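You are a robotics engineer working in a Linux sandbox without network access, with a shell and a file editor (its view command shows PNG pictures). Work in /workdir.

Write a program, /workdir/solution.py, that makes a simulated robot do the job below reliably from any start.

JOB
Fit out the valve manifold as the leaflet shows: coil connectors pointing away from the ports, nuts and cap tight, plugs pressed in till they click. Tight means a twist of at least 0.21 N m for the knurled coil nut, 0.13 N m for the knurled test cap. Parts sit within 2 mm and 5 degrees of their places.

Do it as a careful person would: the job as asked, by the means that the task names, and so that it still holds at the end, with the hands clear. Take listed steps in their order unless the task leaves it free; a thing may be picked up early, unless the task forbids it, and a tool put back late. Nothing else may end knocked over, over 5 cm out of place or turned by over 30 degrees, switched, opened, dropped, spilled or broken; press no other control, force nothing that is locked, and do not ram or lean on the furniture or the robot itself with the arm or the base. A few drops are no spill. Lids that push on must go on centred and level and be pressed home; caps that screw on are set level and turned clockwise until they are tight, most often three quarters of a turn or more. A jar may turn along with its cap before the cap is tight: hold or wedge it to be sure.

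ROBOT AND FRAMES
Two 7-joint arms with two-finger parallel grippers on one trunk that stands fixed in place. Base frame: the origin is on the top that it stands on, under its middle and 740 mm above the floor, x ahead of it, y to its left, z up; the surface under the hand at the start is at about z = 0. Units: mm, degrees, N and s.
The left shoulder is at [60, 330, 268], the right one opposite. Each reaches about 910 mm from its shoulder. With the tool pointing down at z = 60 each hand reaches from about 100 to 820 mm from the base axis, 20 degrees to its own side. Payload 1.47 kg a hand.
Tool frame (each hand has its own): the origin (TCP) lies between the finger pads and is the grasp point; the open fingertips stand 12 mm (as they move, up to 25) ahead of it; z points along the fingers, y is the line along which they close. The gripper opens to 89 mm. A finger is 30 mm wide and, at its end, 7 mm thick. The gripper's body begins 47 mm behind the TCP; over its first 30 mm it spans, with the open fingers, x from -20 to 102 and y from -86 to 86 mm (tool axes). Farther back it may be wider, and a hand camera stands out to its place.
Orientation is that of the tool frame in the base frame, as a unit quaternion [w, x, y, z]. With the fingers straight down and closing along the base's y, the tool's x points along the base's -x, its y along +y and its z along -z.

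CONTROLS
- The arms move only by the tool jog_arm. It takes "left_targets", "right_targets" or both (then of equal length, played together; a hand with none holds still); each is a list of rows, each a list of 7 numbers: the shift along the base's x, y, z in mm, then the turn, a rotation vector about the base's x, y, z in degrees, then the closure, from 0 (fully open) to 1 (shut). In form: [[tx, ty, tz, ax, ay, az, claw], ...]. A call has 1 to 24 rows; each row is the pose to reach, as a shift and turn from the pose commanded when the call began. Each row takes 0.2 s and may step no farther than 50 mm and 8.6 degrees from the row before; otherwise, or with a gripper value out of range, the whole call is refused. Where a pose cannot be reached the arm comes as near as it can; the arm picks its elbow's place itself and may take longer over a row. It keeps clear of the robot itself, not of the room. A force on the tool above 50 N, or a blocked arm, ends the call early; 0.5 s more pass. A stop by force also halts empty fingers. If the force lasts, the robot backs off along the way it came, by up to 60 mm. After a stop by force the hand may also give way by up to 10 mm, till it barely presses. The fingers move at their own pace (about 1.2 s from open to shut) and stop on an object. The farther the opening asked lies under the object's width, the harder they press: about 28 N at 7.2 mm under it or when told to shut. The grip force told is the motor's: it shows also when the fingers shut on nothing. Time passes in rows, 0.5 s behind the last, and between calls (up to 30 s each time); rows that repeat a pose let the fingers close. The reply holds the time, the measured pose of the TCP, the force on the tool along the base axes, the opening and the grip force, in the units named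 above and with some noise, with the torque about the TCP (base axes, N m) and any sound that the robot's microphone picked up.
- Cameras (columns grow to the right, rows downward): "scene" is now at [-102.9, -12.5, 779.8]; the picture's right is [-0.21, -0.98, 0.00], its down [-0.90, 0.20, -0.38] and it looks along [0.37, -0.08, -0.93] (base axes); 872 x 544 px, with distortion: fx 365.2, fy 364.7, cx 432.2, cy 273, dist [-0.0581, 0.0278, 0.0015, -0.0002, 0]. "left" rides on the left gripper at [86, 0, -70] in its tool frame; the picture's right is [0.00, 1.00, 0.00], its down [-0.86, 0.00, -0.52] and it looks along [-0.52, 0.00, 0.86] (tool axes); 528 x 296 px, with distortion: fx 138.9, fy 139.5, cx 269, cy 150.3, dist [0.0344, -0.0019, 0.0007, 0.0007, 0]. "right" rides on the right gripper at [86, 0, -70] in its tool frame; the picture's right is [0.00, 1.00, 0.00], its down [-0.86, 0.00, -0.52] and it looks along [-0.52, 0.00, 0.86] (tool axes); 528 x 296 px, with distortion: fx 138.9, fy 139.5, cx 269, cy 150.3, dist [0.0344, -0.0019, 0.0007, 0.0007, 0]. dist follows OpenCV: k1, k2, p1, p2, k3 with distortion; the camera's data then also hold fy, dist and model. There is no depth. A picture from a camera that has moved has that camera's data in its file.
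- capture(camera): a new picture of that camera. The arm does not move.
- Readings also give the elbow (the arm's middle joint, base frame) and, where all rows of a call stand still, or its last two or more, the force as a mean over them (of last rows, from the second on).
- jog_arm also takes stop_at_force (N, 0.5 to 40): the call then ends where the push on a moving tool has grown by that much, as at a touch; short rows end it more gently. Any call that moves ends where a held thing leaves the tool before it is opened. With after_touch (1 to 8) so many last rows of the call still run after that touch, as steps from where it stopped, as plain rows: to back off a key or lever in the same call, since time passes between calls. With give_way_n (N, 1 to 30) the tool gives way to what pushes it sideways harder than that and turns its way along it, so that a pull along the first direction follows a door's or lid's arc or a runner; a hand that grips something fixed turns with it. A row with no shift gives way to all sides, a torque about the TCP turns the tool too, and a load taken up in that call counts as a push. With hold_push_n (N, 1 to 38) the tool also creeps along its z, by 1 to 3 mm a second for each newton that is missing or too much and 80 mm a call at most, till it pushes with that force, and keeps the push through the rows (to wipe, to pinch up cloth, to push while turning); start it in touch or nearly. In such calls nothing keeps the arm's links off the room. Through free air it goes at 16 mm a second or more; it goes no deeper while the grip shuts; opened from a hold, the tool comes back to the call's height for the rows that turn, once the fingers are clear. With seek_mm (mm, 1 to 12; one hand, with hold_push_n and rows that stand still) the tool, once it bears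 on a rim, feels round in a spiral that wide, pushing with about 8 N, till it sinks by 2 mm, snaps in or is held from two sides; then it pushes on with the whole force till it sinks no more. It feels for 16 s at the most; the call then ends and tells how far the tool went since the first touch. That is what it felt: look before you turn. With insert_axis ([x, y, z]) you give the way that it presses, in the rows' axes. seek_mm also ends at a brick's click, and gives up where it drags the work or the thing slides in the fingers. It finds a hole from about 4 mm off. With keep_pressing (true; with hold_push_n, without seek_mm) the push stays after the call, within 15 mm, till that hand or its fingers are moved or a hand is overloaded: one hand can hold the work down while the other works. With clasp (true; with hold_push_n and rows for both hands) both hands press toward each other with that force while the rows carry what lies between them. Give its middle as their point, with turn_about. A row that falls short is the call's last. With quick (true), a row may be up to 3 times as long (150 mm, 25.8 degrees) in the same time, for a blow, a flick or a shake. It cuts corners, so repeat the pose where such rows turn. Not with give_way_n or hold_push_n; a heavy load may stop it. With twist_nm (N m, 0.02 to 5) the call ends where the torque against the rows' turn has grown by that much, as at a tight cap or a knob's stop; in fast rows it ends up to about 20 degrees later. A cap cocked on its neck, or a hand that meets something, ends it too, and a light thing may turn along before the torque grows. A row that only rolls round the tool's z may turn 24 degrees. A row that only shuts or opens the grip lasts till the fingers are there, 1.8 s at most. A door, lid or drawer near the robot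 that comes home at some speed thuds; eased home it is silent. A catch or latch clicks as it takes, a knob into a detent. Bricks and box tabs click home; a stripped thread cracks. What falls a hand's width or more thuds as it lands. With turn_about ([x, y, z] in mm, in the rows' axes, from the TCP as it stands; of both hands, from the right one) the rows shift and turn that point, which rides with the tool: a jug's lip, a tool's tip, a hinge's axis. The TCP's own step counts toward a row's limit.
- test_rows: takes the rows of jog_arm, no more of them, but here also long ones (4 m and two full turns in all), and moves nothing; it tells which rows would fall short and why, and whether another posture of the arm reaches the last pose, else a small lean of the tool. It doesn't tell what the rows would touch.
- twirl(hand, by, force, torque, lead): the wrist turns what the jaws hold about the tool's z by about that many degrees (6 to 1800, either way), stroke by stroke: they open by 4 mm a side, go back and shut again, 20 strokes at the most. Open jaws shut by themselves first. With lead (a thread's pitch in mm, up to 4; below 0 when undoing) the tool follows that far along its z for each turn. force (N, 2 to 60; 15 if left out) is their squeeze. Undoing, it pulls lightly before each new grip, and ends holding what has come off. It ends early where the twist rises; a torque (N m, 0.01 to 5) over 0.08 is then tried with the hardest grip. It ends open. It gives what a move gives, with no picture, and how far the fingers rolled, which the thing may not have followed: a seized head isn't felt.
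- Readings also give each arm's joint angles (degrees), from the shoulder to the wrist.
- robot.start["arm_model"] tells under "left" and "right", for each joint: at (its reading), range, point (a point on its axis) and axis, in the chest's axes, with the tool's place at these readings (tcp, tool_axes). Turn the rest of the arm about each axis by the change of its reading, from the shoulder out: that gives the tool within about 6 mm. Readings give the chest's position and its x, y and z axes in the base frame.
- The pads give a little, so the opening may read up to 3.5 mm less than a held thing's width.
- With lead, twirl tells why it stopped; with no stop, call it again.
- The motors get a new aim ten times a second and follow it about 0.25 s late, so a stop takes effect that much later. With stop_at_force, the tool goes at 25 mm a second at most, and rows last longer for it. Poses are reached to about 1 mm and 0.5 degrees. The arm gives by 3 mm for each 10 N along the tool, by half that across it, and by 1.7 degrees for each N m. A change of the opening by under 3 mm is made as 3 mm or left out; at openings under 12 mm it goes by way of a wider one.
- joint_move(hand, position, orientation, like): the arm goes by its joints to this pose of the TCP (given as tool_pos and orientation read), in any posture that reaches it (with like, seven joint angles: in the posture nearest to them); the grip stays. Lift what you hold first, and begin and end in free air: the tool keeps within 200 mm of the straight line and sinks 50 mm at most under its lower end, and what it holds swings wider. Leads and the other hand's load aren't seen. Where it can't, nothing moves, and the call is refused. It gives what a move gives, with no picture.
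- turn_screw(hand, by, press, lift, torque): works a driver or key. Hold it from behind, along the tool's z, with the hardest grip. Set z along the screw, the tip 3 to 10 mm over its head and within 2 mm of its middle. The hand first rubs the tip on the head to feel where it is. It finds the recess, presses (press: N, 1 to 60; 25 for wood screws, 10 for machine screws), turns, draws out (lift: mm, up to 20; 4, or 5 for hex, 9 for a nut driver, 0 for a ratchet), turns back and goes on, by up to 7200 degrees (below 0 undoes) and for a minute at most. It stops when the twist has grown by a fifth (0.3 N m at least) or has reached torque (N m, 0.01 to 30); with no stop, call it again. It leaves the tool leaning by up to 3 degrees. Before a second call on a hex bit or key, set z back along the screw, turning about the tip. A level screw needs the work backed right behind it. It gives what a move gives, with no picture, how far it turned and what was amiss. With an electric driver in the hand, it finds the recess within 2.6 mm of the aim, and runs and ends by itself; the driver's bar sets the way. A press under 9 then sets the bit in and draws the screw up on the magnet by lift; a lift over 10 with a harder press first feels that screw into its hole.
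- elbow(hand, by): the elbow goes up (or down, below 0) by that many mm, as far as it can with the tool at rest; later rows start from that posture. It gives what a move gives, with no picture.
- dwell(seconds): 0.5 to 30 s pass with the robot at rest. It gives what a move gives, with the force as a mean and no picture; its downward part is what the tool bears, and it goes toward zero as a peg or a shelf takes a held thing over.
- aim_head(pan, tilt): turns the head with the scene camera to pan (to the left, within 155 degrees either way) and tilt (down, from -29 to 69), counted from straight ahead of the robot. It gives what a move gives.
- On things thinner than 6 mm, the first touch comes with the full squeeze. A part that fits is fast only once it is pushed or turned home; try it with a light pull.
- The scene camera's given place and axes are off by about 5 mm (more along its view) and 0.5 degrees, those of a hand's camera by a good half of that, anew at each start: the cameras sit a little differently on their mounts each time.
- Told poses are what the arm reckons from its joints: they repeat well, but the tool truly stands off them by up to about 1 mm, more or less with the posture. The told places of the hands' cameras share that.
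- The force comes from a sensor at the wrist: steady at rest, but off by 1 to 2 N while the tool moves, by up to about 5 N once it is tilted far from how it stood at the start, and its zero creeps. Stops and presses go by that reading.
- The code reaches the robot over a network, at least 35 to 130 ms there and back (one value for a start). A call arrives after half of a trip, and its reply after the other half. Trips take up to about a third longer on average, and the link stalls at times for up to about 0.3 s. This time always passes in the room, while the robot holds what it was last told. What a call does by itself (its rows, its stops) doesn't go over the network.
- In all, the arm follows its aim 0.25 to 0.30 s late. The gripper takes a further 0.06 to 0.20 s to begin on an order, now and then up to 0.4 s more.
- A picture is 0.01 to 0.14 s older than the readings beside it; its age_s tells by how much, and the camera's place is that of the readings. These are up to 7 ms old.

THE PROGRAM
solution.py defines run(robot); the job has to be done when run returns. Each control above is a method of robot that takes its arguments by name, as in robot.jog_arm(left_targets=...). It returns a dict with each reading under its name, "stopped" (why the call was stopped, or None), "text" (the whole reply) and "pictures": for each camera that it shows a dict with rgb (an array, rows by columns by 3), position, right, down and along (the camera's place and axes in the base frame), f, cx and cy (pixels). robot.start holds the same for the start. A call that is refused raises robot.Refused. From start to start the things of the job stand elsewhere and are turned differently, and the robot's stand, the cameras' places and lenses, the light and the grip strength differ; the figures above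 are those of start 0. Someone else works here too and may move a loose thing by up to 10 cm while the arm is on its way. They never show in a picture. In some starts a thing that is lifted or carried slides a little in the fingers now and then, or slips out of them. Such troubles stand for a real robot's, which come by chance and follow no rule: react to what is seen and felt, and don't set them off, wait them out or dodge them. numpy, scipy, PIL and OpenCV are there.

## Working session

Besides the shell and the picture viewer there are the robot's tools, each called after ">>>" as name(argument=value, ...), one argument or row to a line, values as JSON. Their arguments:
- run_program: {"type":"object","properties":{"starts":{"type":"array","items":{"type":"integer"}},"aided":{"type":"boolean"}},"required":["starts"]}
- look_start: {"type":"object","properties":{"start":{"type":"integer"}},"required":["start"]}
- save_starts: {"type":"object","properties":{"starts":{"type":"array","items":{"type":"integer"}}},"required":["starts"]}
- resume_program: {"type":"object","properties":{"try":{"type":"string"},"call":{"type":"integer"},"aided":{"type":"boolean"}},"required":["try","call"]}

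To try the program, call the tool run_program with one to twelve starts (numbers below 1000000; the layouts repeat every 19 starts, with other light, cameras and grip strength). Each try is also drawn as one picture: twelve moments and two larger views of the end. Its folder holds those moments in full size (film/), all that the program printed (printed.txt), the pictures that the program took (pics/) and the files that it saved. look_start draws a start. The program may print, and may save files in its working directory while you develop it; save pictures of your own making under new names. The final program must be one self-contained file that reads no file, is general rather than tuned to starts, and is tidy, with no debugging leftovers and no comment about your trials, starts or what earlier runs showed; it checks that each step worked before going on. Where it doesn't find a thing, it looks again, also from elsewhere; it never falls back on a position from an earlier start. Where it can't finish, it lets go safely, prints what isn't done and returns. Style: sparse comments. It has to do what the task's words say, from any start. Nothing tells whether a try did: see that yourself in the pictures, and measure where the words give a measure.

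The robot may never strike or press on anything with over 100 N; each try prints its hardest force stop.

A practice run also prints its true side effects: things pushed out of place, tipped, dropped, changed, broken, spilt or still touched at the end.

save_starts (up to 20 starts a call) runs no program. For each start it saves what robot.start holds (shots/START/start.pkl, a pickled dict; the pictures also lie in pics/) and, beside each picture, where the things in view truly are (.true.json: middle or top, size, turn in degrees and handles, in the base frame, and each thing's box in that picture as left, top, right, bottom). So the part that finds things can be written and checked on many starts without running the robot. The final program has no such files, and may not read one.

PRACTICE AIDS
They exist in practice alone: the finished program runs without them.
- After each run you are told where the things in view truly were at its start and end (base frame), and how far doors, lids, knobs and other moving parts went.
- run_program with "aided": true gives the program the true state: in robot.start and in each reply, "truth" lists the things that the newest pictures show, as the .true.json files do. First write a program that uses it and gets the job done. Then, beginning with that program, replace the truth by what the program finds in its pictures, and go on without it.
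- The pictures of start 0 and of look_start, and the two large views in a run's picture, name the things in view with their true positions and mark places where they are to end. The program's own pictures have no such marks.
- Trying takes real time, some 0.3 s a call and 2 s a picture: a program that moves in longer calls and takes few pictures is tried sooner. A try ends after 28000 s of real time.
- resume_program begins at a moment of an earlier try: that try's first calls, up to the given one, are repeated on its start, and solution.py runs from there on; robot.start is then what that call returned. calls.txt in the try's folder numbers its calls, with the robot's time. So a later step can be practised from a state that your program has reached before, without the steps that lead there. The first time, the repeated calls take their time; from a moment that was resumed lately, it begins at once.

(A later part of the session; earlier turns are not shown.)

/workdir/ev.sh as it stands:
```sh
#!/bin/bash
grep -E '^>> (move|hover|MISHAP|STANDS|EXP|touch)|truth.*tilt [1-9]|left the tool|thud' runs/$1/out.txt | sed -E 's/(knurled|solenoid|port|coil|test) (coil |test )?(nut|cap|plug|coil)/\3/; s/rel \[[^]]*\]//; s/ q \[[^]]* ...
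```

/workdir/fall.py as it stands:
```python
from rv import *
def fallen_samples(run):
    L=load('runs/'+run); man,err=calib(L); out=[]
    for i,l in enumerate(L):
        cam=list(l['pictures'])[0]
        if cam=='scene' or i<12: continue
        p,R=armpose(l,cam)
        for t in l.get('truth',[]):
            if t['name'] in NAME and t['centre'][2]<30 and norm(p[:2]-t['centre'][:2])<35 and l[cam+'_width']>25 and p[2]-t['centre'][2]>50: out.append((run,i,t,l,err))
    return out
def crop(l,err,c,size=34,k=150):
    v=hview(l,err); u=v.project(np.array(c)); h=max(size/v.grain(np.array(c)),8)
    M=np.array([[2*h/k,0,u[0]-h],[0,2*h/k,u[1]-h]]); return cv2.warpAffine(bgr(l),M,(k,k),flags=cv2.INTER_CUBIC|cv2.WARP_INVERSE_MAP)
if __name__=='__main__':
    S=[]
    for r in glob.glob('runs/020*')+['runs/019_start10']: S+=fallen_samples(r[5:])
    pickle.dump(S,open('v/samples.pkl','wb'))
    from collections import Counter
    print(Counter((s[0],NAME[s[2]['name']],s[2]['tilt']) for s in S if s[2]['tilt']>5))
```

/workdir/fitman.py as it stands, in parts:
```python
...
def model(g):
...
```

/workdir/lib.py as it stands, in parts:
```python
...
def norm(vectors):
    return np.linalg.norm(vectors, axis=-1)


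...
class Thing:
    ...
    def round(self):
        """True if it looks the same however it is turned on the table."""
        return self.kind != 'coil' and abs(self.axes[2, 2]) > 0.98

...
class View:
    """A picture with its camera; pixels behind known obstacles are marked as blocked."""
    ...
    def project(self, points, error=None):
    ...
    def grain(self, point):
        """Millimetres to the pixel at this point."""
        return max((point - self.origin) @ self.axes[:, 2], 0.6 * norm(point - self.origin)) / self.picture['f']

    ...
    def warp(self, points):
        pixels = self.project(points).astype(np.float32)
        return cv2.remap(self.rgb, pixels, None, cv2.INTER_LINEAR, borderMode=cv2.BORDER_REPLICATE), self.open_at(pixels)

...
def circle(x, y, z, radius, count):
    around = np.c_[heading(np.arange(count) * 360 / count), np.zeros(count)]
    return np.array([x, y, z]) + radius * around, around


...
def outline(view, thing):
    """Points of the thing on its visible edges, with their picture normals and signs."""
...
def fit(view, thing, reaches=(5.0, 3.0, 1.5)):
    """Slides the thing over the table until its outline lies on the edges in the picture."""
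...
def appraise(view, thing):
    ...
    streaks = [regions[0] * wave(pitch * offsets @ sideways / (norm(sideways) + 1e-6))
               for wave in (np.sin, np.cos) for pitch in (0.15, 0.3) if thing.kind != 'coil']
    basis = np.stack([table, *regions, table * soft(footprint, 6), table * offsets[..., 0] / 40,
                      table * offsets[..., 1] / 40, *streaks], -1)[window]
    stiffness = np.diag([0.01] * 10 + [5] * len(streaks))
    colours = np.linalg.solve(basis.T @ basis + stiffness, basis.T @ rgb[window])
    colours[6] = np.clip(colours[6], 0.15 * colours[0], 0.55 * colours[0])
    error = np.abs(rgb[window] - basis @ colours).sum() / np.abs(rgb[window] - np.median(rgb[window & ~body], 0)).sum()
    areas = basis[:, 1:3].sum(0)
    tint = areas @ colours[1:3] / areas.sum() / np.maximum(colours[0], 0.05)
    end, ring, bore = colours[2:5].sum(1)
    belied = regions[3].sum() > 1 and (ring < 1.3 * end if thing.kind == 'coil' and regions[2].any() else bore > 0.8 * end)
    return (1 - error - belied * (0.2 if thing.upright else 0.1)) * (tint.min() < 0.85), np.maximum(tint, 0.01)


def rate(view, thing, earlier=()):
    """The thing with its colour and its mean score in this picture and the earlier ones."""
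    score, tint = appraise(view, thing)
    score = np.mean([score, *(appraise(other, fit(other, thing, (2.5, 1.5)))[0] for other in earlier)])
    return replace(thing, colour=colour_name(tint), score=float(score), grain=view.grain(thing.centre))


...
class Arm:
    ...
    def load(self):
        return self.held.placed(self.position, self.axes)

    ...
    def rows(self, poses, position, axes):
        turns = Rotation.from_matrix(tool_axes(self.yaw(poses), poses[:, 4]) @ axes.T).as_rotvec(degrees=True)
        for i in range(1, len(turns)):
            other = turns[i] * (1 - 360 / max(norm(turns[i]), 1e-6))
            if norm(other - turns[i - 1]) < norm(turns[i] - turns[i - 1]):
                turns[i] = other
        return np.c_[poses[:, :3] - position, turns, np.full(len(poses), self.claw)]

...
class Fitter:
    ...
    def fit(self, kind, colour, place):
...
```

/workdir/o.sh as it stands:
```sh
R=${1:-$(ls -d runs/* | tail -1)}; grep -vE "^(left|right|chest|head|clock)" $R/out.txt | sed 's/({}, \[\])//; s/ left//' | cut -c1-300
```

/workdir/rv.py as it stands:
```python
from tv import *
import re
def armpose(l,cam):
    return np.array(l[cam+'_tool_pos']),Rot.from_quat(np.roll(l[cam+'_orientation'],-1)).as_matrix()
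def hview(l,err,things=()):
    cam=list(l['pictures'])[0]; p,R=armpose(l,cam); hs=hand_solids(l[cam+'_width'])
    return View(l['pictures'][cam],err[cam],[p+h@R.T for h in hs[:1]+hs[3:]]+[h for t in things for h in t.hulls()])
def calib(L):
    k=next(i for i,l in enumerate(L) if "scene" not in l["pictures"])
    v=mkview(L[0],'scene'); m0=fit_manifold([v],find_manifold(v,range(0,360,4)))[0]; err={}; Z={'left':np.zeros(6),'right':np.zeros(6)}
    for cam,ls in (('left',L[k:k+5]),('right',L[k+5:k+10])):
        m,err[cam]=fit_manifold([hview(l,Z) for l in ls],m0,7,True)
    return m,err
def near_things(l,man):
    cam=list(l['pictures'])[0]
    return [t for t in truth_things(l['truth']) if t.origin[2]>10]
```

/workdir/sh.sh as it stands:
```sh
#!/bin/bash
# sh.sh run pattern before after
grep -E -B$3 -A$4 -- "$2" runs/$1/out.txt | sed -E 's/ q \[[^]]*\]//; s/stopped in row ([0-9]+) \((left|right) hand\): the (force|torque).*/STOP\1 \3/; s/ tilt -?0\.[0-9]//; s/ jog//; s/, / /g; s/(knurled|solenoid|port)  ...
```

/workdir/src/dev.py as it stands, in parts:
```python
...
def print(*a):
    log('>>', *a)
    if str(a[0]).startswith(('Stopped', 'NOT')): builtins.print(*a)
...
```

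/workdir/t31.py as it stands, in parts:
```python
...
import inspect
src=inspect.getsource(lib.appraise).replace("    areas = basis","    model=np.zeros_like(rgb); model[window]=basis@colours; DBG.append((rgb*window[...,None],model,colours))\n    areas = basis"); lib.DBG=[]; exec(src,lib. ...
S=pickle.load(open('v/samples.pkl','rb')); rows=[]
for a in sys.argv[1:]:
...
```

>>> run_program(
  starts=[33,23,25,27,31,34,37,1,3,5,7,9],
  aided=true,
)

```text
start 33: the program ran to its end; ended at 2526 s after 967 calls; force stops 0; side effects: none; picture: runs/024_start33/film.png
truly, at the start (base frame, mm): solenoid coil middle [397.0, 162.0, 22.0], turned -22.0 degrees; solenoid coil middle [217.0, 223.0, 22.0], turned 115.0 degrees; solenoid coil middle [102.0, -13.0, 22.0], turned 175.0 degrees; knurled coil nut middle [129.0, -267.0, 8.0], turned 177.0 degrees; knurled coil nut middle [380.0, -14.0, 8.0], turned 10.0 degrees; knurled coil nut middle [83.0, -154.0, 8.0], turned 29.0 degrees; knurled test cap middle [331.0, 218.0, 10.0], turned 100.0 degrees; port plug middle [241.0, -200.0, 12.0], turned -8.0 degrees; port plug middle [365.0, -82.0, 12.0], turned 94.0 degrees; port plug middle [172.0, -158.0, 12.0], turned 29.0 degrees; port plug middle [218.0, -108.0, 12.0], turned 49.0 degrees; valve manifold middle [265.0, 50.0, 50.0], turned -90.0 degrees; leaflet middle [588.0, 91.0, 133.0], turned -87.0 degrees
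truly, at the end (base frame, mm): solenoid coil middle [300.0, 113.0, 65.0], turned -89.0 degrees; solenoid coil middle [300.0, 50.0, 65.0], turned -90.0 degrees; solenoid coil middle [300.0, -12.0, 65.0], turned -90.0 degrees; knurled coil nut middle [129.0, -267.0, 8.0], turned 177.0 degrees; knurled coil nut middle [290.0, 112.0, 95.0], turned 86.0 degrees; knurled coil nut middle [291.0, 50.0, 95.0], turned 74.0 degrees; knurled test cap middle [331.0, 218.0, 10.0], turned 100.0 degrees; port plug middle [241.0, -200.0, 12.0], turned -8.0 degrees; port plug middle [365.0, -82.0, 12.0], turned 94.0 degrees; port plug middle [172.0, -158.0, 12.0], turned 29.0 degrees; port plug middle [218.0, -108.0, 12.0], turned 49.0 degrees; box of nitrile gloves middle [620.0, 580.0, 33.0], turned -84.0 degrees; insulating tape middle [600.0, -500.0, 10.0], turned -90.0 degrees
Stopped: the part is not where it was seen. Not done: grey nut, yellow cap, red plug, blue plug, yellow plug, yellow plug

start 23: the program ran to its end; ended at 1070 s after 468 calls; force stops 0; side effects: none; picture: runs/024_start23/film.png
truly, at the start (base frame, mm): solenoid coil middle [216.0, 433.0, 22.0], turned 140.0 degrees; solenoid coil middle [117.0, 201.0, 22.0], turned 134.0 degrees; solenoid coil middle [402.0, 183.0, 22.0], turned -26.0 degrees; knurled coil nut middle [142.0, 73.0, 8.0], turned 48.0 degrees; knurled coil nut middle [376.0, -160.0, 8.0], turned -5.0 degrees; knurled coil nut middle [266.0, -54.0, 8.0], turned -101.0 degrees; knurled test cap middle [286.0, 414.0, 10.0], turned -108.0 degrees; port plug middle [404.0, 49.0, 12.0], turned 145.0 degrees; port plug middle [74.0, 102.0, 12.0], turned 12.0 degrees; port plug middle [77.0, -36.0, 12.0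], turned 117.0 degrees; port plug middle [86.0, -115.0, 12.0], turned -146.0 degrees; leaflet middle [564.0, 194.0, 133.0], turned -85.0 degrees; valve manifold middle [265.0, 150.0, 50.0], turned -90.0 degrees
truly, at the end (base frame, mm): solenoid coil middle [301.0, 88.0, 65.0], turned -90.0 degrees; solenoid coil middle [301.0, 150.0, 65.0], turned -90.0 degrees; solenoid coil middle [301.0, 212.0, 65.0], turned -89.0 degrees; knurled coil nut middle [291.0, 88.0, 95.0], turned -143.0 degrees; knurled coil nut middle [291.0, 212.0, 95.0], turned 100.0 degrees; knurled coil nut middle [291.0, 150.0, 95.0], turned -4.0 degrees; knurled test cap middle [233.0, 150.0, 61.0], turned -126.0 degrees; port plug middle [233.0, 224.0, 38.0], turned 153.0 degrees; port plug middle [233.0, 189.0, 38.0], turned 73.0 degrees; port plug middle [233.0, 76.0, 38.0], turned 148.0 degrees; port plug middle [233.0, 111.0, 38.0], turned 171.0 degrees; box of nitrile gloves middle [620.0, 680.0, 33.0], turned -84.0 degrees; insulating tape middle [600.0, -400.0, 10.0], turned -90.0 degrees

start 25: the program ran to its end; ended at 1102 s after 480 calls; force stops 0; side effects: none; picture: runs/024_start25/film.png
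truly, at the start (base frame, mm): solenoid coil middle [136.0, 654.0, 22.0], turned 126.0 degrees; solenoid coil middle [251.0, 617.0, 22.0], turned -38.0 degrees; solenoid coil middle [9.0, 488.0, 22.0], turned 103.0 degrees; knurled coil nut middle [5.0, 125.0, 8.0], turned 125.0 degrees; knurled coil nut middle [95.0, 232.0, 8.0], turned -162.0 degrees; knurled coil nut middle [190.0, 9.0, 8.0], turned 93.0 degrees; knurled test cap middle [337.0, 446.0, 10.0], turned -6.0 degrees; port plug middle [344.0, 84.0, 12.0], turned 19.0 degrees; port plug middle [81.0, -50.0, 12.0], turned 40.0 degrees; port plug middle [262.0, -38.0, 12.0], turned 58.0 degrees; port plug middle [340.0, 388.0, 12.0], turned -48.0 degrees; leaflet middle [544.0, 323.0, 133.0], turned -87.0 degrees; valve manifold middle [215.0, 300.0, 50.0], turned -90.0 degrees; insulating tape middle [550.0, -250.0, 10.0], turned -90.0 degrees
truly, at the end (base frame, mm): solenoid coil middle [251.0, 238.0, 65.0], turned -90.0 degrees; solenoid coil middle [251.0, 300.0, 65.0], turned -90.0 degrees; solenoid coil middle [251.0, 362.0, 65.0], turned -90.0 degrees; knurled coil nut middle [241.0, 300.0, 95.0], turned 18.0 degrees; knurled coil nut middle [241.0, 238.0, 95.0], turned 77.0 degrees; knurled coil nut middle [241.0, 362.0, 95.0], turned -118.0 degrees; knurled test cap middle [183.0, 300.0, 61.0], turned -34.0 degrees; port plug middle [183.0, 339.0, 38.0], turned 89.0 degrees; port plug middle [183.0, 261.0, 38.0], turned 90.0 degrees; port plug middle [183.0, 226.0, 38.0], turned -85.0 degrees; box of nitrile gloves middle [570.0, 830.0, 33.0], turned -84.0 degrees; leaflet middle [544.0, 323.0, 133.0], turned -87.0 degrees; valve manifold middle [215.0, 300.0, 50.0], turned -90.0 degrees

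start 27: the program ran to its end; ended at 873 s after 367 calls; force stops 0; side effects: none; picture: runs/024_start27/film.png
truly, at the start (base frame, mm): solenoid coil middle [225.0, -311.0, 22.0], turned 49.0 degrees; solenoid coil middle [249.0, 299.0, 22.0], turned 134.0 degrees; solenoid coil middle [376.0, 76.0, 22.0], turned 15.0 degrees; knurled coil nut middle [309.0, -474.0, 8.0], turned 26.0 degrees; knurled coil nut middle [323.0, -269.0, 8.0], turned 129.0 degrees; knurled coil nut middle [429.0, -149.0, 8.0], turned -142.0 degrees; knurled test cap middle [434.0, -14.0, 10.0], turned -68.0 degrees; port plug middle [372.0, -74.0, 12.0], turned -15.0 degrees; port plug middle [476.0, -419.0, 12.0], turned 30.0 degrees; port plug middle [403.0, -214.0, 12.0], turned -137.0 degrees; port plug middle [423.0, -80.0, 12.0], turned -157.0 degrees; leaflet middle [583.0, -133.0, 133.0], turned -91.0 degrees; insulating tape middle [600.0, -650.0, 10.0], turned -90.0 degrees; valve manifold middle [265.0, -100.0, 50.0], turned -90.0 degrees
truly, at the end (base frame, mm): solenoid coil middle [301.0, -162.0, 65.0], turned -90.0 degrees; solenoid coil middle [301.0, -100.0, 65.0], turned -90.0 degrees; solenoid coil middle [301.0, -38.0, 65.0], turned -90.0 degrees; knurled coil nut middle [291.0, -162.0, 95.0], turned 141.0 degrees; knurled coil nut middle [291.0, -38.0, 95.0], turned -121.0 degrees; knurled coil nut middle [291.0, -100.0, 95.0], turned 39.0 degrees; knurled test cap middle [233.0, -100.0, 61.0], turned -148.0 degrees; port plug middle [233.0, -26.0, 38.0], turned 6.0 degrees; port plug middle [233.0, -61.0, 38.0], turned 99.0 degrees; port plug middle [233.0, -139.0, 38.0], turned -109.0 degrees; port plug middle [233.0,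 -174.0, 38.0], turned 154.0 degrees; insulating tape middle [600.0, -650.0, 10.0], turned -90.0 degrees; box of nitrile gloves middle [620.0, 430.0, 33.0], turned -84.0 degrees

start 31: the program ran to its end; ended at 837 s after 354 calls; force stops 0; side effects: none; picture: runs/024_start31/film.png
truly, at the start (base frame, mm): solenoid coil middle [385.0, 162.0, 22.0], turned -61.0 degrees; solenoid coil middle [382.0, 310.0, 22.0], turned -153.0 degrees; solenoid coil middle [291.0, -126.0, 22.0], turned -55.0 degrees; knurled coil nut middle [154.0, 141.0, 8.0], turned 138.0 degrees; knurled coil nut middle [438.0, -88.0, 8.0], turned 177.0 degrees; knurled coil nut middle [346.0, -288.0, 8.0], turned 7.0 degrees; knurled test cap middle [362.0, 386.0, 10.0], turned 22.0 degrees; port plug middle [115.0, 16.0, 12.0], turned 174.0 degrees; port plug middle [440.0, -139.0, 12.0], turned 36.0 degrees; port plug middle [43.0, -175.0, 12.0], turned -151.0 degrees; port plug middle [434.0, 42.0, 12.0], turned 118.0 degrees; leaflet middle [584.0, 50.0, 133.0], turned -90.0 degrees; valve manifold middle [265.0, 50.0, 50.0], turned -90.0 degrees
truly, at the end (base frame, mm): solenoid coil middle [301.0, -12.0, 65.0], turned -89.0 degrees; solenoid coil middle [300.0, 50.0, 65.0], turned -90.0 degrees; solenoid coil middle [301.0, 112.0, 65.0], turned -89.0 degrees; knurled coil nut middle [291.0, -12.0, 95.0], turned -141.0 degrees; knurled coil nut middle [291.0, 50.0, 95.0], turned -118.0 degrees; knurled coil nut middle [291.0, 112.0, 95.0], turned 135.0 degrees; knurled test cap middle [233.0, 50.0, 61.0], turned 18.0 degrees; port plug middle [233.0, 124.0, 38.0], turned 36.0 degrees; port plug middle [233.0, 89.0, 38.0], turned -159.0 degrees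; port plug middle [233.0, -24.0, 38.0], turned -102.0 degrees; port plug middle [233.0, 11.0, 38.0], turned -108.0 degrees; box of nitrile gloves middle [620.0, 580.0, 33.0], turned -84.0 degrees; insulating tape middle [600.0, -500.0, 10.0], turned -90.0 degrees

start 34: the program ran to its end; ended at 953 s after 402 calls; force stops 0; side effects: none; picture: runs/024_start34/film.png
truly, at the start (base frame, mm): solenoid coil middle [251.0, 314.0, 22.0], turned 69.0 degrees; solenoid coil middle [338.0, 531.0, 22.0], turned 173.0 degrees; solenoid coil middle [414.0, 175.0, 22.0], turned -88.0 degrees; knurled coil nut middle [84.0, -32.0, 8.0], turned 130.0 degrees; knurled coil nut middle [194.0, -239.0, 8.0], turned 41.0 degrees; knurled coil nut middle [107.0, -149.0, 8.0], turned -146.0 degrees; knurled test cap middle [324.0, 303.0, 10.0], turned -79.0 degrees; port plug middle [203.0, -108.0, 12.0], turned -109.0 degrees; port plug middle [409.0, 76.0, 12.0], turned -84.0 degrees; port plug middle [306.0, -18.0, 12.0], turned 140.0 degrees; port plug middle [118.0, 25.0, 12.0], turned 72.0 degrees; leaflet middle [600.0, 151.0, 133.0], turned -88.0 degrees; valve manifold middle [265.0, 150.0, 50.0], turned -90.0 degrees
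truly, at the end (base frame, mm): solenoid coil middle [300.0, 212.0, 65.0], turned -90.0 degrees; solenoid coil middle [300.0, 150.0, 65.0], turned -91.0 degrees; solenoid coil middle [300.0, 88.0, 65.0], turned -91.0 degrees; knurled coil nut middle [291.0, 88.0, 95.0], turned -135.0 degrees; knurled coil nut middle [291.0, 150.0, 95.0], turned 136.0 degrees; knurled coil nut middle [291.0, 212.0, 95.0], turned -75.0 degrees; knurled test cap middle [233.0, 150.0, 61.0], turned -68.0 degrees; port plug middle [233.0, 224.0, 38.0], turned -68.0 degrees; port plug middle [233.0, 189.0, 38.0], turned -58.0 degrees; port plug middle [233.0, 111.0, 38.0], turned 143.0 degrees; port plug middle [233.0, 76.0, 38.0], turned -31.0 degrees; box of nitrile gloves middle [620.0, 680.0, 33.0], turned -84.0 degrees; insulating tape middle [600.0, -400.0, 10.0], turned -90.0 degrees

start 37: the program ran to its end; ended at 875 s after 376 calls; force stops 0; side effects: none; picture: runs/024_start37/film.png
truly, at the start (base frame, mm): solenoid coil middle [91.0, 108.0, 22.0], turned -168.0 degrees; solenoid coil middle [262.0, 318.0, 22.0], turned 146.0 degrees; solenoid coil middle [350.0, -14.0, 22.0], turned 169.0 degrees; knurled coil nut middle [362.0, 302.0, 8.0], turned -28.0 degrees; knurled coil nut middle [394.0, -92.0, 8.0], turned -51.0 degrees; knurled coil nut middle [162.0, 153.0, 8.0], turned 43.0 degrees; knurled test cap middle [401.0, 136.0, 10.0], turned 158.0 degrees; port plug middle [130.0, -143.0, 12.0], turned -158.0 degrees; port plug middle [142.0, -55.0, 12.0], turned -83.0 degrees; port plug middle [185.0, -61.0, 12.0], turned -104.0 degrees; port plug middle [290.0, -51.0, 12.0], turned 95.0 degrees; leaflet middle [578.0, 129.0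, 133.0], turned -96.0 degrees; valve manifold middle [265.0, 150.0, 50.0], turned -90.0 degrees; insulating tape middle [600.0, -400.0, 10.0], turned -90.0 degrees
truly, at the end (base frame, mm): solenoid coil middle [301.0, 88.0, 65.0], turned -90.0 degrees; solenoid coil middle [301.0, 150.0, 65.0], turned -89.0 degrees; solenoid coil middle [301.0, 212.0, 65.0], turned -89.0 degrees; knurled coil nut middle [291.0, 212.0, 95.0], turned 23.0 degrees; knurled coil nut middle [291.0, 150.0, 95.0], turned -168.0 degrees; knurled coil nut middle [291.0, 88.0, 95.0], turned 103.0 degrees; knurled test cap middle [233.0, 150.0, 61.0], turned 159.0 degrees; port plug middle [233.0, 224.0, 38.0], turned -156.0 degrees; port plug middle [233.0, 189.0, 38.0], turned 125.0 degrees; port plug middle [233.0, 76.0, 38.0], turned -103.0 degrees; port plug middle [233.0, 111.0, 38.0], turned 99.0 degrees; box of nitrile gloves middle [620.0, 680.0, 33.0], turned -84.0 degrees; insulating tape middle [600.0, -400.0, 10.0], turned -90.0 degrees

start 1: the program ran to its end; ended at 1389 s after 603 calls; force stops 0; side effects: none; picture: runs/024_start1/film.png
truly, at the start (base frame, mm): solenoid coil middle [438.0, -120.0, 22.0], turned -18.0 degrees; solenoid coil middle [162.0, 196.0, 22.0], turned 135.0 degrees; solenoid coil middle [296.0, 233.0, 22.0], turned -72.0 degrees; knurled coil nut middle [263.0, -339.0, 8.0], turned -36.0 degrees; knurled coil nut middle [175.0, -317.0, 8.0], turned -175.0 degrees; knurled coil nut middle [387.0, -300.0, 8.0], turned -114.0 degrees; knurled test cap middle [359.0, 86.0, 10.0], turned -96.0 degrees; port plug middle [151.0, 46.0, 12.0], turned -124.0 degrees; port plug middle [134.0, -202.0, 12.0], turned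 -158.0 degrees; port plug middle [178.0, -271.0, 12.0], turned -73.0 degrees; port plug middle [337.0, 132.0, 12.0], turned 149.0 degrees; leaflet middle [596.0, -68.0, 133.0], turned -93.0 degrees; valve manifold middle [265.0, -50.0, 50.0], turned -90.0 degrees
truly, at the end (base frame, mm): solenoid coil middle [300.0, -112.0, 65.0], turned -91.0 degrees; solenoid coil middle [300.0, -50.0, 65.0], turned -90.0 degrees; solenoid coil middle [301.0, 12.0, 65.0], turned -90.0 degrees; knurled coil nut middle [291.0, -50.0, 95.0], turned 88.0 degrees; knurled coil nut middle [291.0, -112.0, 95.0], turned -75.0 degrees; knurled coil nut middle [291.0, 12.0, 95.0], turned 10.0 degrees; knurled test cap middle [233.0, -50.0, 61.0], turned -115.0 degrees; port plug middle [233.0, 24.0, 38.0], turned -140.0 degrees; port plug middle [233.0, -11.0, 38.0], turned -86.0 degrees; port plug middle [233.0, -124.0, 38.0], turned -8.0 degrees; port plug middle [233.0, -89.0, 38.0], turned 150.0 degrees; insulating tape middle [600.0, -600.0, 10.0], turned -90.0 degrees; box of nitrile gloves middle [620.0, 480.0, 33.0], turned -84.0 degrees

start 3: the program ran to its end; ended at 1069 s after 464 calls; force stops 0; side effects: none; picture: runs/024_start3/film.png
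truly, at the start (base frame, mm): solenoid coil middle [101.0, 122.0, 22.0], turned 79.0 degrees; solenoid coil middle [409.0, 152.0, 22.0], turned -122.0 degrees; solenoid coil middle [274.0, 373.0, 22.0], turned -157.0 degrees; knurled coil nut middle [231.0, -250.0, 8.0], turned 173.0 degrees; knurled coil nut middle [369.0, -172.0, 8.0], turned -107.0 degrees; knurled coil nut middle [431.0, -235.0, 8.0], turned -64.0 degrees; knurled test cap middle [315.0, 286.0, 10.0], turned 144.0 degrees; port plug middle [161.0, -302.0, 12.0], turned -178.0 degrees; port plug middle [312.0, -314.0, 12.0], turned 23.0 degrees; port plug middle [113.0, 39.0, 12.0], turned 15.0 degrees; port plug middle [263.0, -102.0, 12.0], turned 146.0 degrees; leaflet middle [577.0, -9.0, 133.0], turned -88.0 degrees; valve manifold middle [265.0, 50.0, 50.0], turned -90.0 degrees
truly, at the end (base frame, mm): solenoid coil middle [300.0, -12.0, 65.0], turned -90.0 degrees; solenoid coil middle [300.0, 50.0, 65.0], turned -90.0 degrees; solenoid coil middle [301.0, 112.0, 65.0], turned -90.0 degrees; knurled coil nut middle [291.0, -12.0, 95.0], turned -47.0 degrees; knurled coil nut middle [291.0, 112.0, 95.0], turned -125.0 degrees; knurled coil nut middle [291.0, 50.0, 95.0], turned 44.0 degrees; knurled test cap middle [233.0, 50.0, 61.0], turned 148.0 degrees; port plug middle [233.0, 124.0, 38.0], turned 24.0 degrees; port plug middle [233.0, 89.0, 38.0], turned 73.0 degrees; port plug middle [233.0, -24.0, 38.0], turned 138.0 degrees; port plug middle [233.0, 11.0, 38.0], turned 132.0 degrees; box of nitrile gloves middle [620.0, 580.0, 33.0], turned -84.0 degrees; insulating tape middle [600.0, -500.0, 10.0], turned -90.0 degrees

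start 5: the program ran to its end; ended at 1936 s after 902 calls; force stops 0; side effects: none; picture: runs/024_start5/film.png
truly, at the start (base frame, mm): solenoid coil middle [371.0, 242.0, 22.0], turned -8.0 degrees; solenoid coil middle [124.0, 148.0, 22.0], turned 142.0 degrees; solenoid coil middle [393.0, 338.0, 22.0], turned -149.0 degrees; knurled coil nut middle [427.0, -14.0, 8.0], turned -68.0 degrees; knurled coil nut middle [261.0, -247.0, 8.0], turned 62.0 degrees; knurled coil nut middle [140.0, -67.0, 8.0], turned 130.0 degrees; knurled test cap middle [262.0, 212.0, 10.0], turned 135.0 degrees; port plug middle [231.0, -184.0, 12.0], turned 123.0 degrees; port plug middle [113.0, -15.0, 12.0], turned 118.0 degrees; port plug middle [384.0, -126.0, 12.0], turned 28.0 degrees; port plug middle [158.0, -263.0, 12.0], turned 128.0 degrees; leaflet middle [593.0, -30.0, 133.0], turned -92.0 degrees; valve manifold middle [265.0, 50.0, 50.0], turned -90.0 degrees
truly, at the end (base frame, mm): solenoid coil middle [300.0, 113.0, 65.0], turned -88.0 degrees; solenoid coil middle [300.0, 50.0, 65.0], turned -89.0 degrees; solenoid coil middle [301.0, -11.0, 65.0], turned -90.0 degrees; knurled coil nut middle [291.0, 112.0, 95.0], turned 59.0 degrees; knurled coil nut middle [291.0, 50.0, 95.0], turned 170.0 degrees; knurled coil nut middle [291.0, -12.0, 95.0], turned -22.0 degrees; knurled test cap middle [233.0, 50.0, 61.0], turned 130.0 degrees; port plug middle [233.0, 124.0, 38.0], turned 152.0 degrees; port plug middle [233.0, 89.0, 38.0], turned -87.0 degrees; port plug middle [233.0, 11.0, 38.0], turned 59.0 degrees; port plug middle [253.0, -59.0, 14.0], turned 60.0 degrees; box of nitrile gloves middle [620.0, 580.0, 33.0],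 turned -84.0 degrees; insulating tape middle [600.0, -500.0, 10.0], turned -90.0 degrees
Stopped: no plug was found that a hand can take. Not done: yellow plug

start 7: the program ran to its end; ended at 1192 s after 511 calls; force stops 0; side effects: none; picture: runs/024_start7/film.png
truly, at the start (base frame, mm): solenoid coil middle [90.0, -94.0, 22.0], turned -92.0 degrees; solenoid coil middle [441.0, 79.0, 22.0], turned 1.0 degrees; solenoid coil middle [365.0, 125.0, 22.0], turned -48.0 degrees; knurled coil nut middle [324.0, -538.0, 8.0], turned 150.0 degrees; knurled coil nut middle [387.0, -161.0, 8.0], turned -95.0 degrees; knurled coil nut middle [426.0, -260.0, 8.0], turned -115.0 degrees; knurled test cap middle [331.0, 209.0, 10.0], turned 129.0 degrees; port plug middle [160.0, -142.0, 12.0], turned -65.0 degrees; port plug middle [386.0, -353.0, 12.0], turned -116.0 degrees; port plug middle [295.0, -309.0, 12.0], turned 62.0 degrees; port plug middle [59.0, -159.0, 12.0], turned -166.0 degrees; leaflet middle [577.0, -182.0, 133.0], turned -93.0 degrees; valve manifold middle [265.0, -150.0, 50.0], turned -90.0 degrees
truly, at the end (base frame, mm): solenoid coil middle [300.0, -212.0, 65.0], turned -90.0 degrees; solenoid coil middle [301.0, -150.0, 65.0], turned -89.0 degrees; solenoid coil middle [300.0, -88.0, 65.0], turned -90.0 degrees; knurled coil nut middle [291.0, -88.0, 95.0], turned -48.0 degrees; knurled coil nut middle [291.0, -150.0, 95.0], turned 34.0 degrees; knurled coil nut middle [291.0, -212.0, 95.0], turned -66.0 degrees; knurled test cap middle [233.0, -150.0, 61.0], turned 119.0 degrees; port plug middle [233.0, -76.0, 38.0], turned -55.0 degrees; port plug middle [233.0, -111.0, 38.0], turned -61.0 degrees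; port plug middle [233.0, -224.0, 38.0], turned 17.0 degrees; port plug middle [233.0, -189.0, 38.0], turned 115.0 degrees; insulating tape middle [600.0, -700.0, 10.0], turned -90.0 degrees

start 9: the program ran to its end; ended at 1553 s after 701 calls; force stops 0; side effects: none; picture: runs/024_start9/film.png
truly, at the start (base frame, mm): solenoid coil middle [319.0, 322.0, 22.0], turned 24.0 degrees; solenoid coil middle [117.0, 70.0, 22.0], turned 96.0 degrees; solenoid coil middle [424.0, 304.0, 22.0], turned -49.0 degrees; knurled coil nut middle [274.0, -173.0, 8.0], turned 149.0 degrees; knurled coil nut middle [442.0, 60.0, 8.0], turned -136.0 degrees; knurled coil nut middle [89.0, -143.0, 8.0], turned -98.0 degrees; knurled test cap middle [164.0, 193.0, 10.0], turned -84.0 degrees; port plug middle [305.0, -228.0, 12.0], turned 154.0 degrees; port plug middle [108.0, -14.0, 12.0], turned -132.0 degrees; port plug middle [355.0, -312.0, 12.0], turned 27.0 degrees; port plug middle [141.0, -205.0, 12.0], turned 132.0 degrees; leaflet middle [599.0, 158.0, 133.0], turned -89.0 degrees; valve manifold middle [265.0, 50.0, 50.0], turned -90.0 degrees
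truly, at the end (base frame, mm): solenoid coil middle [300.0, -12.0, 65.0], turned -90.0 degrees; solenoid coil middle [300.0, 50.0, 65.0], turned -90.0 degrees; solenoid coil middle [301.0, 112.0, 65.0], turned -90.0 degrees; knurled coil nut middle [291.0, 112.0, 95.0], turned -116.0 degrees; knurled coil nut middle [291.0, -12.0, 95.0], turned 64.0 degrees; knurled coil nut middle [291.0, 50.0, 95.0], turned -49.0 degrees; knurled test cap middle [233.0, 50.0, 61.0], turned -172.0 degrees; port plug middle [233.0, 124.0, 38.0], turned -162.0 degrees; port plug middle [233.0, 89.0, 38.0], turned -131.0 degrees; port plug middle [233.0, -24.0, 38.0], turned -129.0 degrees; port plug middle [233.0, 11.0, 38.0], turned -107.0 degrees; box of nitrile gloves middle [620.0, 580.0, 33.0], turned -84.0 degrees; insulating tape middle [600.0, -500.0, 10.0], turned -90.0 degrees
```

```bash
cd /workdir; cp -r src src_024; ./ev.sh 024_start33 120 | tail -n +14 | head -24; n=$(grep -n 'MISHAP' runs/024_start33/out.txt | sed -n 2p | cut -d: -f1); sed -n "$((n-22)),$((n+1))p" runs/024_start33/out.txt | sed -E 's/ q \[[^]]*\]//' | cut -c1-200
```

```text
hover nut grey 0.76 [377.6 -15 8 ] up=[0 0 1.] yaw 0 [0.5 -0.1 0 ]
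touch [1.3 -1.1 10.9]
move nut grey right 1.37 [83.5 -149.9 30.3 166.3 -12 ] [343.3 -179.2 30.3 166.1 -12 ] 0 False 
hover nut grey 0.82 [82.4 -153.2 8 ] up=[0 0 1.] yaw 0 [0.2 -0.1 0 ]
move nut grey right 0.28 [339.6 -178.3 27.8 236 0 ] [288 48.9 114.8 320 0 ] 280 True 
hover nut grey 0.82 [339.9 -179 8 ] up=[0 0 1.] yaw 0 [0.3 -0.6 0 ]
touch [0.1 -1.2 7.7]
move nut grey right 2.54 [138.2 -256.6 31.8 180 -25 ] [346.2 -176.7 31.8 180 -25 ] 0 False 
MISHAP the part is not where it was seen
move nut grey right 2.54 [138.1 -256.5 31.8 180 -25 ] [346.2 -176.7 31.8 180 -25 ] 0 False 
MISHAP the part is not where it was seen
move nut grey right 2.54 [138.2 -256.6 31.8 180 -25 ] [346.2 -176.7 31.8 180 -25 ] 0 False 
MISHAP the part is not where it was seen
move nut grey right 2.54 [138.2 -256.6 31.8 180 -25 ] [346.2 -176.7 31.8 180 -25 ] 0 False 
MISHAP the part is not where it was seen
move nut grey right 2.54 [138.2 -256.5 31.8 180 -25 ] [346.2 -176.7 31.8 180 -25 ] 0 False 
MISHAP the part is not where it was seen
move nut grey right 2.54 [138 -256.4 31.8 180 -25 ] [346.2 -176.7 31.8 180 -25 ] 0 False 
MISHAP the part is not where it was seen
move nut grey right 2.54 [138.2 -256.5 31.8 180 -25 ] [346.2 -176.7 31.8 180 -25 ] 0 False 
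MISHAP the part is not where it was seen
move nut grey right 2.54 [138.1 -256.5 31.8 180 -25 ] [346.2 -176.7 31.8 180 -25 ] 0 False 
MISHAP the part is not where it was seen
move nut grey right 2.54 [138 -256.3 31.8 180 -25 ] [346.2 -176.7 31.8 180 -25 ] 0 False 
#249 head {'pan': 0, 'tilt': 64}
#250 capture scene pic 47
   loose yellpl(219,-106)0.70 greynu(127,-266)0.51 yellca(330,215)0.79 redpl(241,-199)0.77 bluepl(364,-82)0.77 yellpl(174,-159)0.66
#251 head {'pan': 45, 'tilt': 64}
#252 capture scene pic 48
   loose greynu(130,-265)0.48 redpl(242,-197)0.80 yellca(330,218)0.76 bluepl(364,-79)0.76 yellpl(173,-156)0.66 yellpl(218,-105)0.63
#253 head {'pan': -45, 'tilt': 64}
#254 capture scene pic 49
   loose greynu(128,-270)0.52 redpl(239,-201)0.79 yellca(329,213)0.79 bluepl(363,-84)0.76 yellpl(217,-111)0.71 yellpl(171,-161)0.70
#255 jog r t603 [320.0, -370.1, 196.9] yaw -160.7 tilt -17.9 F [0.7, -0.6, 0.2] Mz -0.04 w 43.6    
#256 jog r t606 [140.5, -258.5, 174.4] yaw -98.6 tilt -25.0 F [0.6, -0.7, 0.3] Mz -0.03 w 43.6    
#257 capture right pic 50
   truth knurled coil nut [129.0, -267.0, 8.0] rel [ -11.5   -8.5 -166.4] yaw 177.0 tilt 0 [0.0, 16.0]
#258 jog r t609 [320.7, -259.2, 175.7] yaw -144.9 tilt -24.9 F [0.6, -0.5, 0.3] Mz -0.04 w 43.6    
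#259 jog r t612 [140.6, -259.3, 175.4] yaw -138.5 tilt -25.2 F [0.7, -0.6, 0.2] Mz -0.05 w 43.6    
#260 capture right pic 51
   truth knurled coil nut [129.0, -267.0, 8.0] rel [ -11.6   -7.7 -167.4] yaw 177.0 tilt 0 [0.0, 16.0]
   loose redpl(239,-201)0.79 yellca(329,213)0.79 bluepl(363,-84)0.76 yellpl(217,-111)0.71 yellpl(171,-161)0.70 greynu(127,-266)0.51
>> move nut grey right 2.54 [ 138.1 -256.5   31.8  180.   -25. ] [ 346.2 -176.7   31.8  180.   -25. ] 0.0 False 
#261 jog r t621 [138.1, -257.4, 77.1] yaw -136.5 tilt -25.0 F [0.5, -0.7, 0.3] Mz -0.05 w 43.6    
#262 capture right pic 52
   truth knurled coil nut [129.0, -267.0, 8.0] rel [ -9.1  -9.6 -69.1] yaw 177.0 tilt 0 [0.0, 16.0]
>> MISHAP the part is not where it was seen
#263 jog r t623 [138.2, -257.3, 175.0] yaw -136.5 tilt -24.9 F [0.08, -0.99, 0.79] Mz -0.05 w 43.6    
```

```bash
cd /workdir && for s in 23 25 27 31 34 37 1 3 5 7 9; do echo "== $s"; grep -E '^>> (MISHAP|EXP)' runs/024_start$s/out.txt | sed 's/>> //; s/MISHAP //; s/the //g' | uniq -c | tr -s ' ' | tr '\n' ';'; echo; done
```

```text
== 23
 1 hand did not get to its place; 1 part slipped out of fingers; 2 part lies otherwise than it seemed;
== 25
 1 part is not where it was seen; 2 part slipped out of fingers; 1 hand did not get to its place;
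== 27

== 31

== 34

== 37
 1 part slipped out of fingers;
== 1
 1 part is not where it was seen; 1 EXP slip row 4; 1 part slipped out of fingers; 1 hand did not get over part; 1 EXP slip row 5; 1 part slipped out of fingers; 1 EXP slip row 3; 1 part slipped out of fingers; 1 part lies otherwise than it seemed; 1 part is not where it was seen; 2 hand did not get down to part;
== 3
 1 EXP slip row 4; 1 part slipped out of fingers; 1 EXP slip row 4; 1 part slipped out of fingers; 1 hand did not get down to part; 1 fingers did not close on part;
== 5
 1 EXP slip row 4; 1 part slipped out of fingers; 1 EXP slip row 5; 1 part slipped out of fingers; 1 EXP slip row 5; 1 part slipped out of fingers; 18 no plug was found that a hand can take;
== 7
 1 EXP slip row 2; 1 part slipped out of fingers; 1 EXP slip row 2; 1 part slipped out of fingers; 1 part lies otherwise than it seemed; 1 EXP slip row 4; 1 part slipped out of fingers;
== 9
 1 part is not where it was seen; 1 EXP slip row 3; 1 part slipped out of fingers; 1 EXP slip row 7; 2 part slipped out of fingers; 1 hand did not get down to part; 1 part lies otherwise than it seemed; 1 EXP slip row 3; 1 part slipped out of fingers; 2 part lies otherwise than it seemed; 1 fingers did not close on part; 1 part lies otherwise than it seemed;
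```

```bash
cd /workdir && cat > t35.py <<'E'
from fall import *
import inspect
r=sys.argv[1]; L=load('runs/'+r); man,err=calib(L); kind=sys.argv[2]; c=np.array(list(map(float,sys.argv[3].split(','))))
src=inspect.getsource(lib.appraise).replace("    areas = basis","    model=np.zeros_like(rgb); model[window]=basis@colours; DBG.append((rgb*window[...,None],model,colours))\n    areas = basis"); lib.DBG=[]; exec(src,lib.__dict__)
fur=[Thing('mast',np.zeros(3)),Thing('column',np.array([60.,330,0])),Thing('column',np.array([60.,-330,0])),man]; rows=[]
for i in map(int,sys.argv[4:]):
    l=L[i]; v=hview(l,err,fur); lib.DBG.clear(); th=Thing(kind,c*1.); g=rate(v,fit(v,th)); ims=[crop(l,err,th.centre,40,200)]
    u=v.project(th.centre); h=max(40/v.grain(th.centre),8); M=np.array([[2*h/200,0,u[0]-h],[0,2*h/200,u[1]-h]]); b=cv2.warpAffine(v.blocked,M,(200,200),flags=cv2.WARP_INVERSE_MAP); im=ims[0].copy(); im[b>0]=im[b>0]*np.array([1,.7,.7])
    for q in (v.project(outline(v,g)[0])-u+h)*100/h: cv2.circle(im,tuple(q.round().astype(int).tolist()),0,(0,0,255),-1)
    ims.append(im); print(i,g.score,g.origin)
    for im in (lib.DBG[-1][:2] if lib.DBG else [np.zeros((9,9,3))]*2): ims.append(cv2.resize(np.clip(170*np.maximum(im,0)**.6,0,255).astype(np.uint8)[...,::-1],(200,200),interpolation=cv2.INTER_CUBIC))
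    rows.append(np.hstack(ims))
cv2.imwrite('v/a.png',np.vstack(rows))
E
python t35.py 024_start33 nut 129,-267,0 50 51 52
```

```text
50 0.8472880183698955 [ 127.36 -266.37    0.  ]
51 0.8539631202108326 [ 127.23 -266.63    0.  ]
52 0.0 [ 127.11 -267.      0.  ]
```

View /workdir/v/a.png

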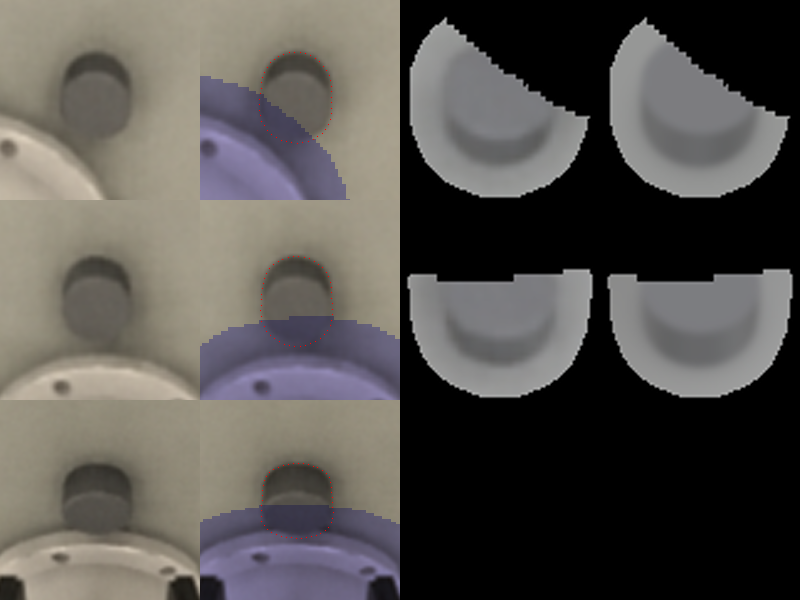

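```bash
cd /workdir && cat > t36.py <<'E'
from fall import *
L=load('runs/024_start33'); man,err=calib(L); ims=[]
for i,z in ((51,0),(51,12),(52,0)):
    v=hview(L[i],err); g=np.stack(np.meshgrid(np.arange(-100,100,.5),np.arange(-100,100,.5)),-1)@np.eye(2,3)+[80,-310,z]
    im=np.clip(150*v.warp(g)[0],0,255).astype(np.uint8)[...,::-1].copy()
    for r in (63,70,78): cv2.circle(im,(160,160),2*r,(0,0,255),1)
    ims.append(im)
cv2.imwrite('v/a.png',np.hstack(ims))
st=pickle.load(open('shots/14/start.pkl','rb')); print(st['arm_model']['right']['point'][0],st['chest position'])
E
python t36.py
```

```text
[60.0, -330.0, 0.0] [0.1, 0.0, 267.9]
```

View /workdir/v/a.png

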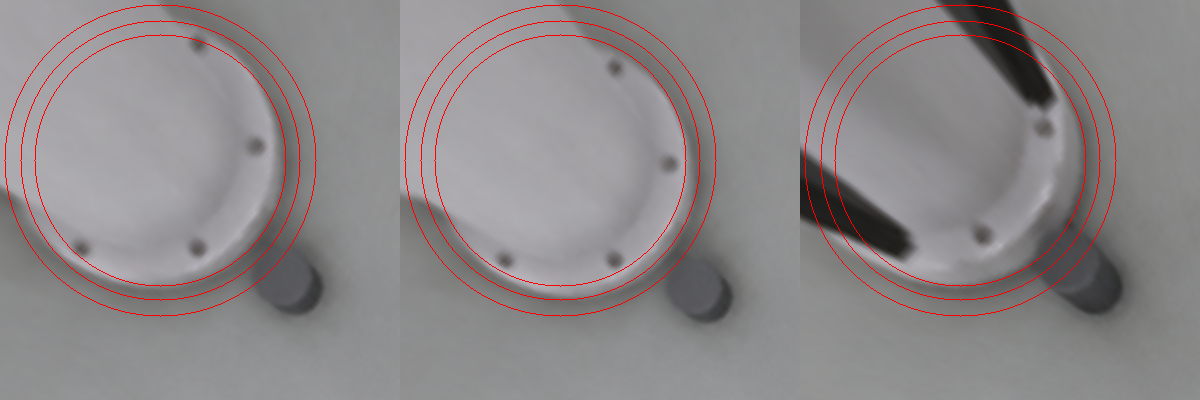

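```bash
cd /workdir && cat > t37.py <<'E'
from fall import *
ims=[]
for r,c in (('024_start5',(253,-59,14)),('022_start8',(329,-207,15))):
    L=load('runs/'+r); man,err=calib(L); seen=[]
    for i,l in enumerate(L):
        if any(norm(np.subtract(t['centre'],c))<2 for t in l.get('truth',[])):
            cam=list(l['pictures'])[0]; v=View(l['pictures'][cam],err.get(cam,np.zeros(6)))
            if any(norm(v.origin-o)<30 for o in seen): continue
            seen.append(v.origin); u=v.project(np.array(c,float)); h=max(45/v.grain(np.array(c,float)),8); k=200
            im=cv2.warpAffine(bgr(l),np.array([[2*h/k,0,u[0]-h],[0,2*h/k,u[1]-h]]),(k,k),flags=cv2.INTER_CUBIC|cv2.WARP_INVERSE_MAP)
            cv2.putText(im,'%d %s %.1f'%(i,cam,v.grain(np.array(c,float))),(2,12),0,.45,(0,0,255),1); ims.append((v.grain(np.array(c,float)),r,im))
rows=[[m[2] for m in sorted([m for m in ims if m[1]==r],key=lambda m:m[0])][:6] for r in ('024_start5','022_start8')]
cv2.imwrite('v/a.png',np.vstack([np.hstack(r+[0*r[0]]*(6-len(r))) for r in rows]))
E
python t37.py
```

```text
(no output)
```

View /workdir/v/a.png

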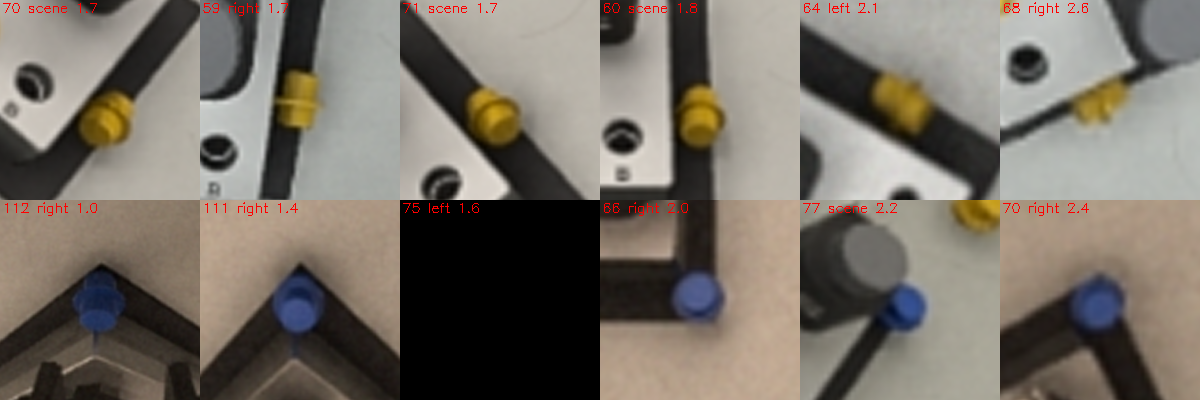

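```bash
cd /workdir && for s in 23 25; do ./sh.sh 024_start$s 'not get to its place' 4 7 175; echo; done
```

```text
>> hover coil grey 0.80 [222.9 440.   22. ] up=[0. 0. 1.] yaw -134 [ 0.  -0.2  0. ]
#96 l t176 [223.2 440.4 46.2] yaw -133.7 F [-0.1 0.0 0.2] Mz -0.02 w 53.6 {'stop_at_force': 6}   
#97 l t178 [223.2 440.5 46.3] yaw -133.7 F [-0.09 -0.09 0.37] Mz -0.01 w 38.8    
#98 l t180 [271.1 440.5 174.4] yaw -139.9 F [0.4 -0.4 0.3] Mz -0.03 w 10.0   stopped in row 5 (left hand): the held thing left the tool; the commanded pose is now the measured
>> MISHAP the hand did not get to its place
#99 test l every row is in reach
#100 l t184 [353.9 160.2 174.7] yaw 155.2 F [-0.2 -0.2 0.1] Mz -0.02 w 0.0    
#101 l t187 [380.5 -60.6 66.8] yaw 129.4 F [0.0 -0.3 0.0] Mz -0.02 w 0.0    
>> MISHAP the part slipped out of the fingers
#102 capture left pic 26
   loose greynu(135,80)0.84 bluepl(67,110)0.74 yellpl(78,-108)0.70 yellca(286,413)0.77 greynu(377,-159)0.84 greynu(266,-53)0.83 redpl(404,50)0.75
#103 l t190 [350.9 270.9 210.0] yaw 168.5 F [-0.2 -0.1 0.2] Mz -0.02 w 0.0    

#275 l t640 [373.9 262.0 30.6] yaw 73.0 tilt -30.1 F [-0.08 -0.17 0.24] Mz 0.0 w 27.5    
#276 l t643 [373.4 -75.0 174.9] yaw 98.7 tilt 10.1 F [-0.1 0.3 0.0] Mz 0.01 w 27.5    
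#277 l t645 [372.3 -218.2 175.8] yaw 118.1 tilt 27.3 F [-0.3 -0.2 0.7] Mz 0.03 w 27.5    
#278 l t646 [372.9 -219.0 175.8] yaw 118.9 tilt 27.5 F [0.1 -0.2 0.2] Mz 0.0 w 27.5    
>> MISHAP the hand did not get to its place
#279 test l every row is in reach
#280 l t650 [375.6 4.3 55.3] yaw 133.9 tilt 27.5 F [-0.4 -0.1 0.3] Mz 0.04 w 27.5    
#281 l t651 [375.1 4.4 33.6] yaw 133.9 tilt 27.5 F [-0.1 0.3 1.5] Mz 0.04 w 27.5 {'stop_at_force': 4}  STOP2 force
#282 l t653 [375.1 4.4 33.5] yaw 133.9 tilt 27.5 F [0.0 -0.35 1.02] Mz 0.04 w 42.8    
#283 l t654 [374.7 3.9 174.8] yaw 133.9 tilt 27.4 F [-0.13 0.43 0.83] Mz 0.0 w 42.8    
#284 capture left pic 53
   truth coil nut [375.0 3.0 8.0] rel [   0.3   -0.9 -166.8] yaw -11.0 tilt 0 [0.0 16.0]
```

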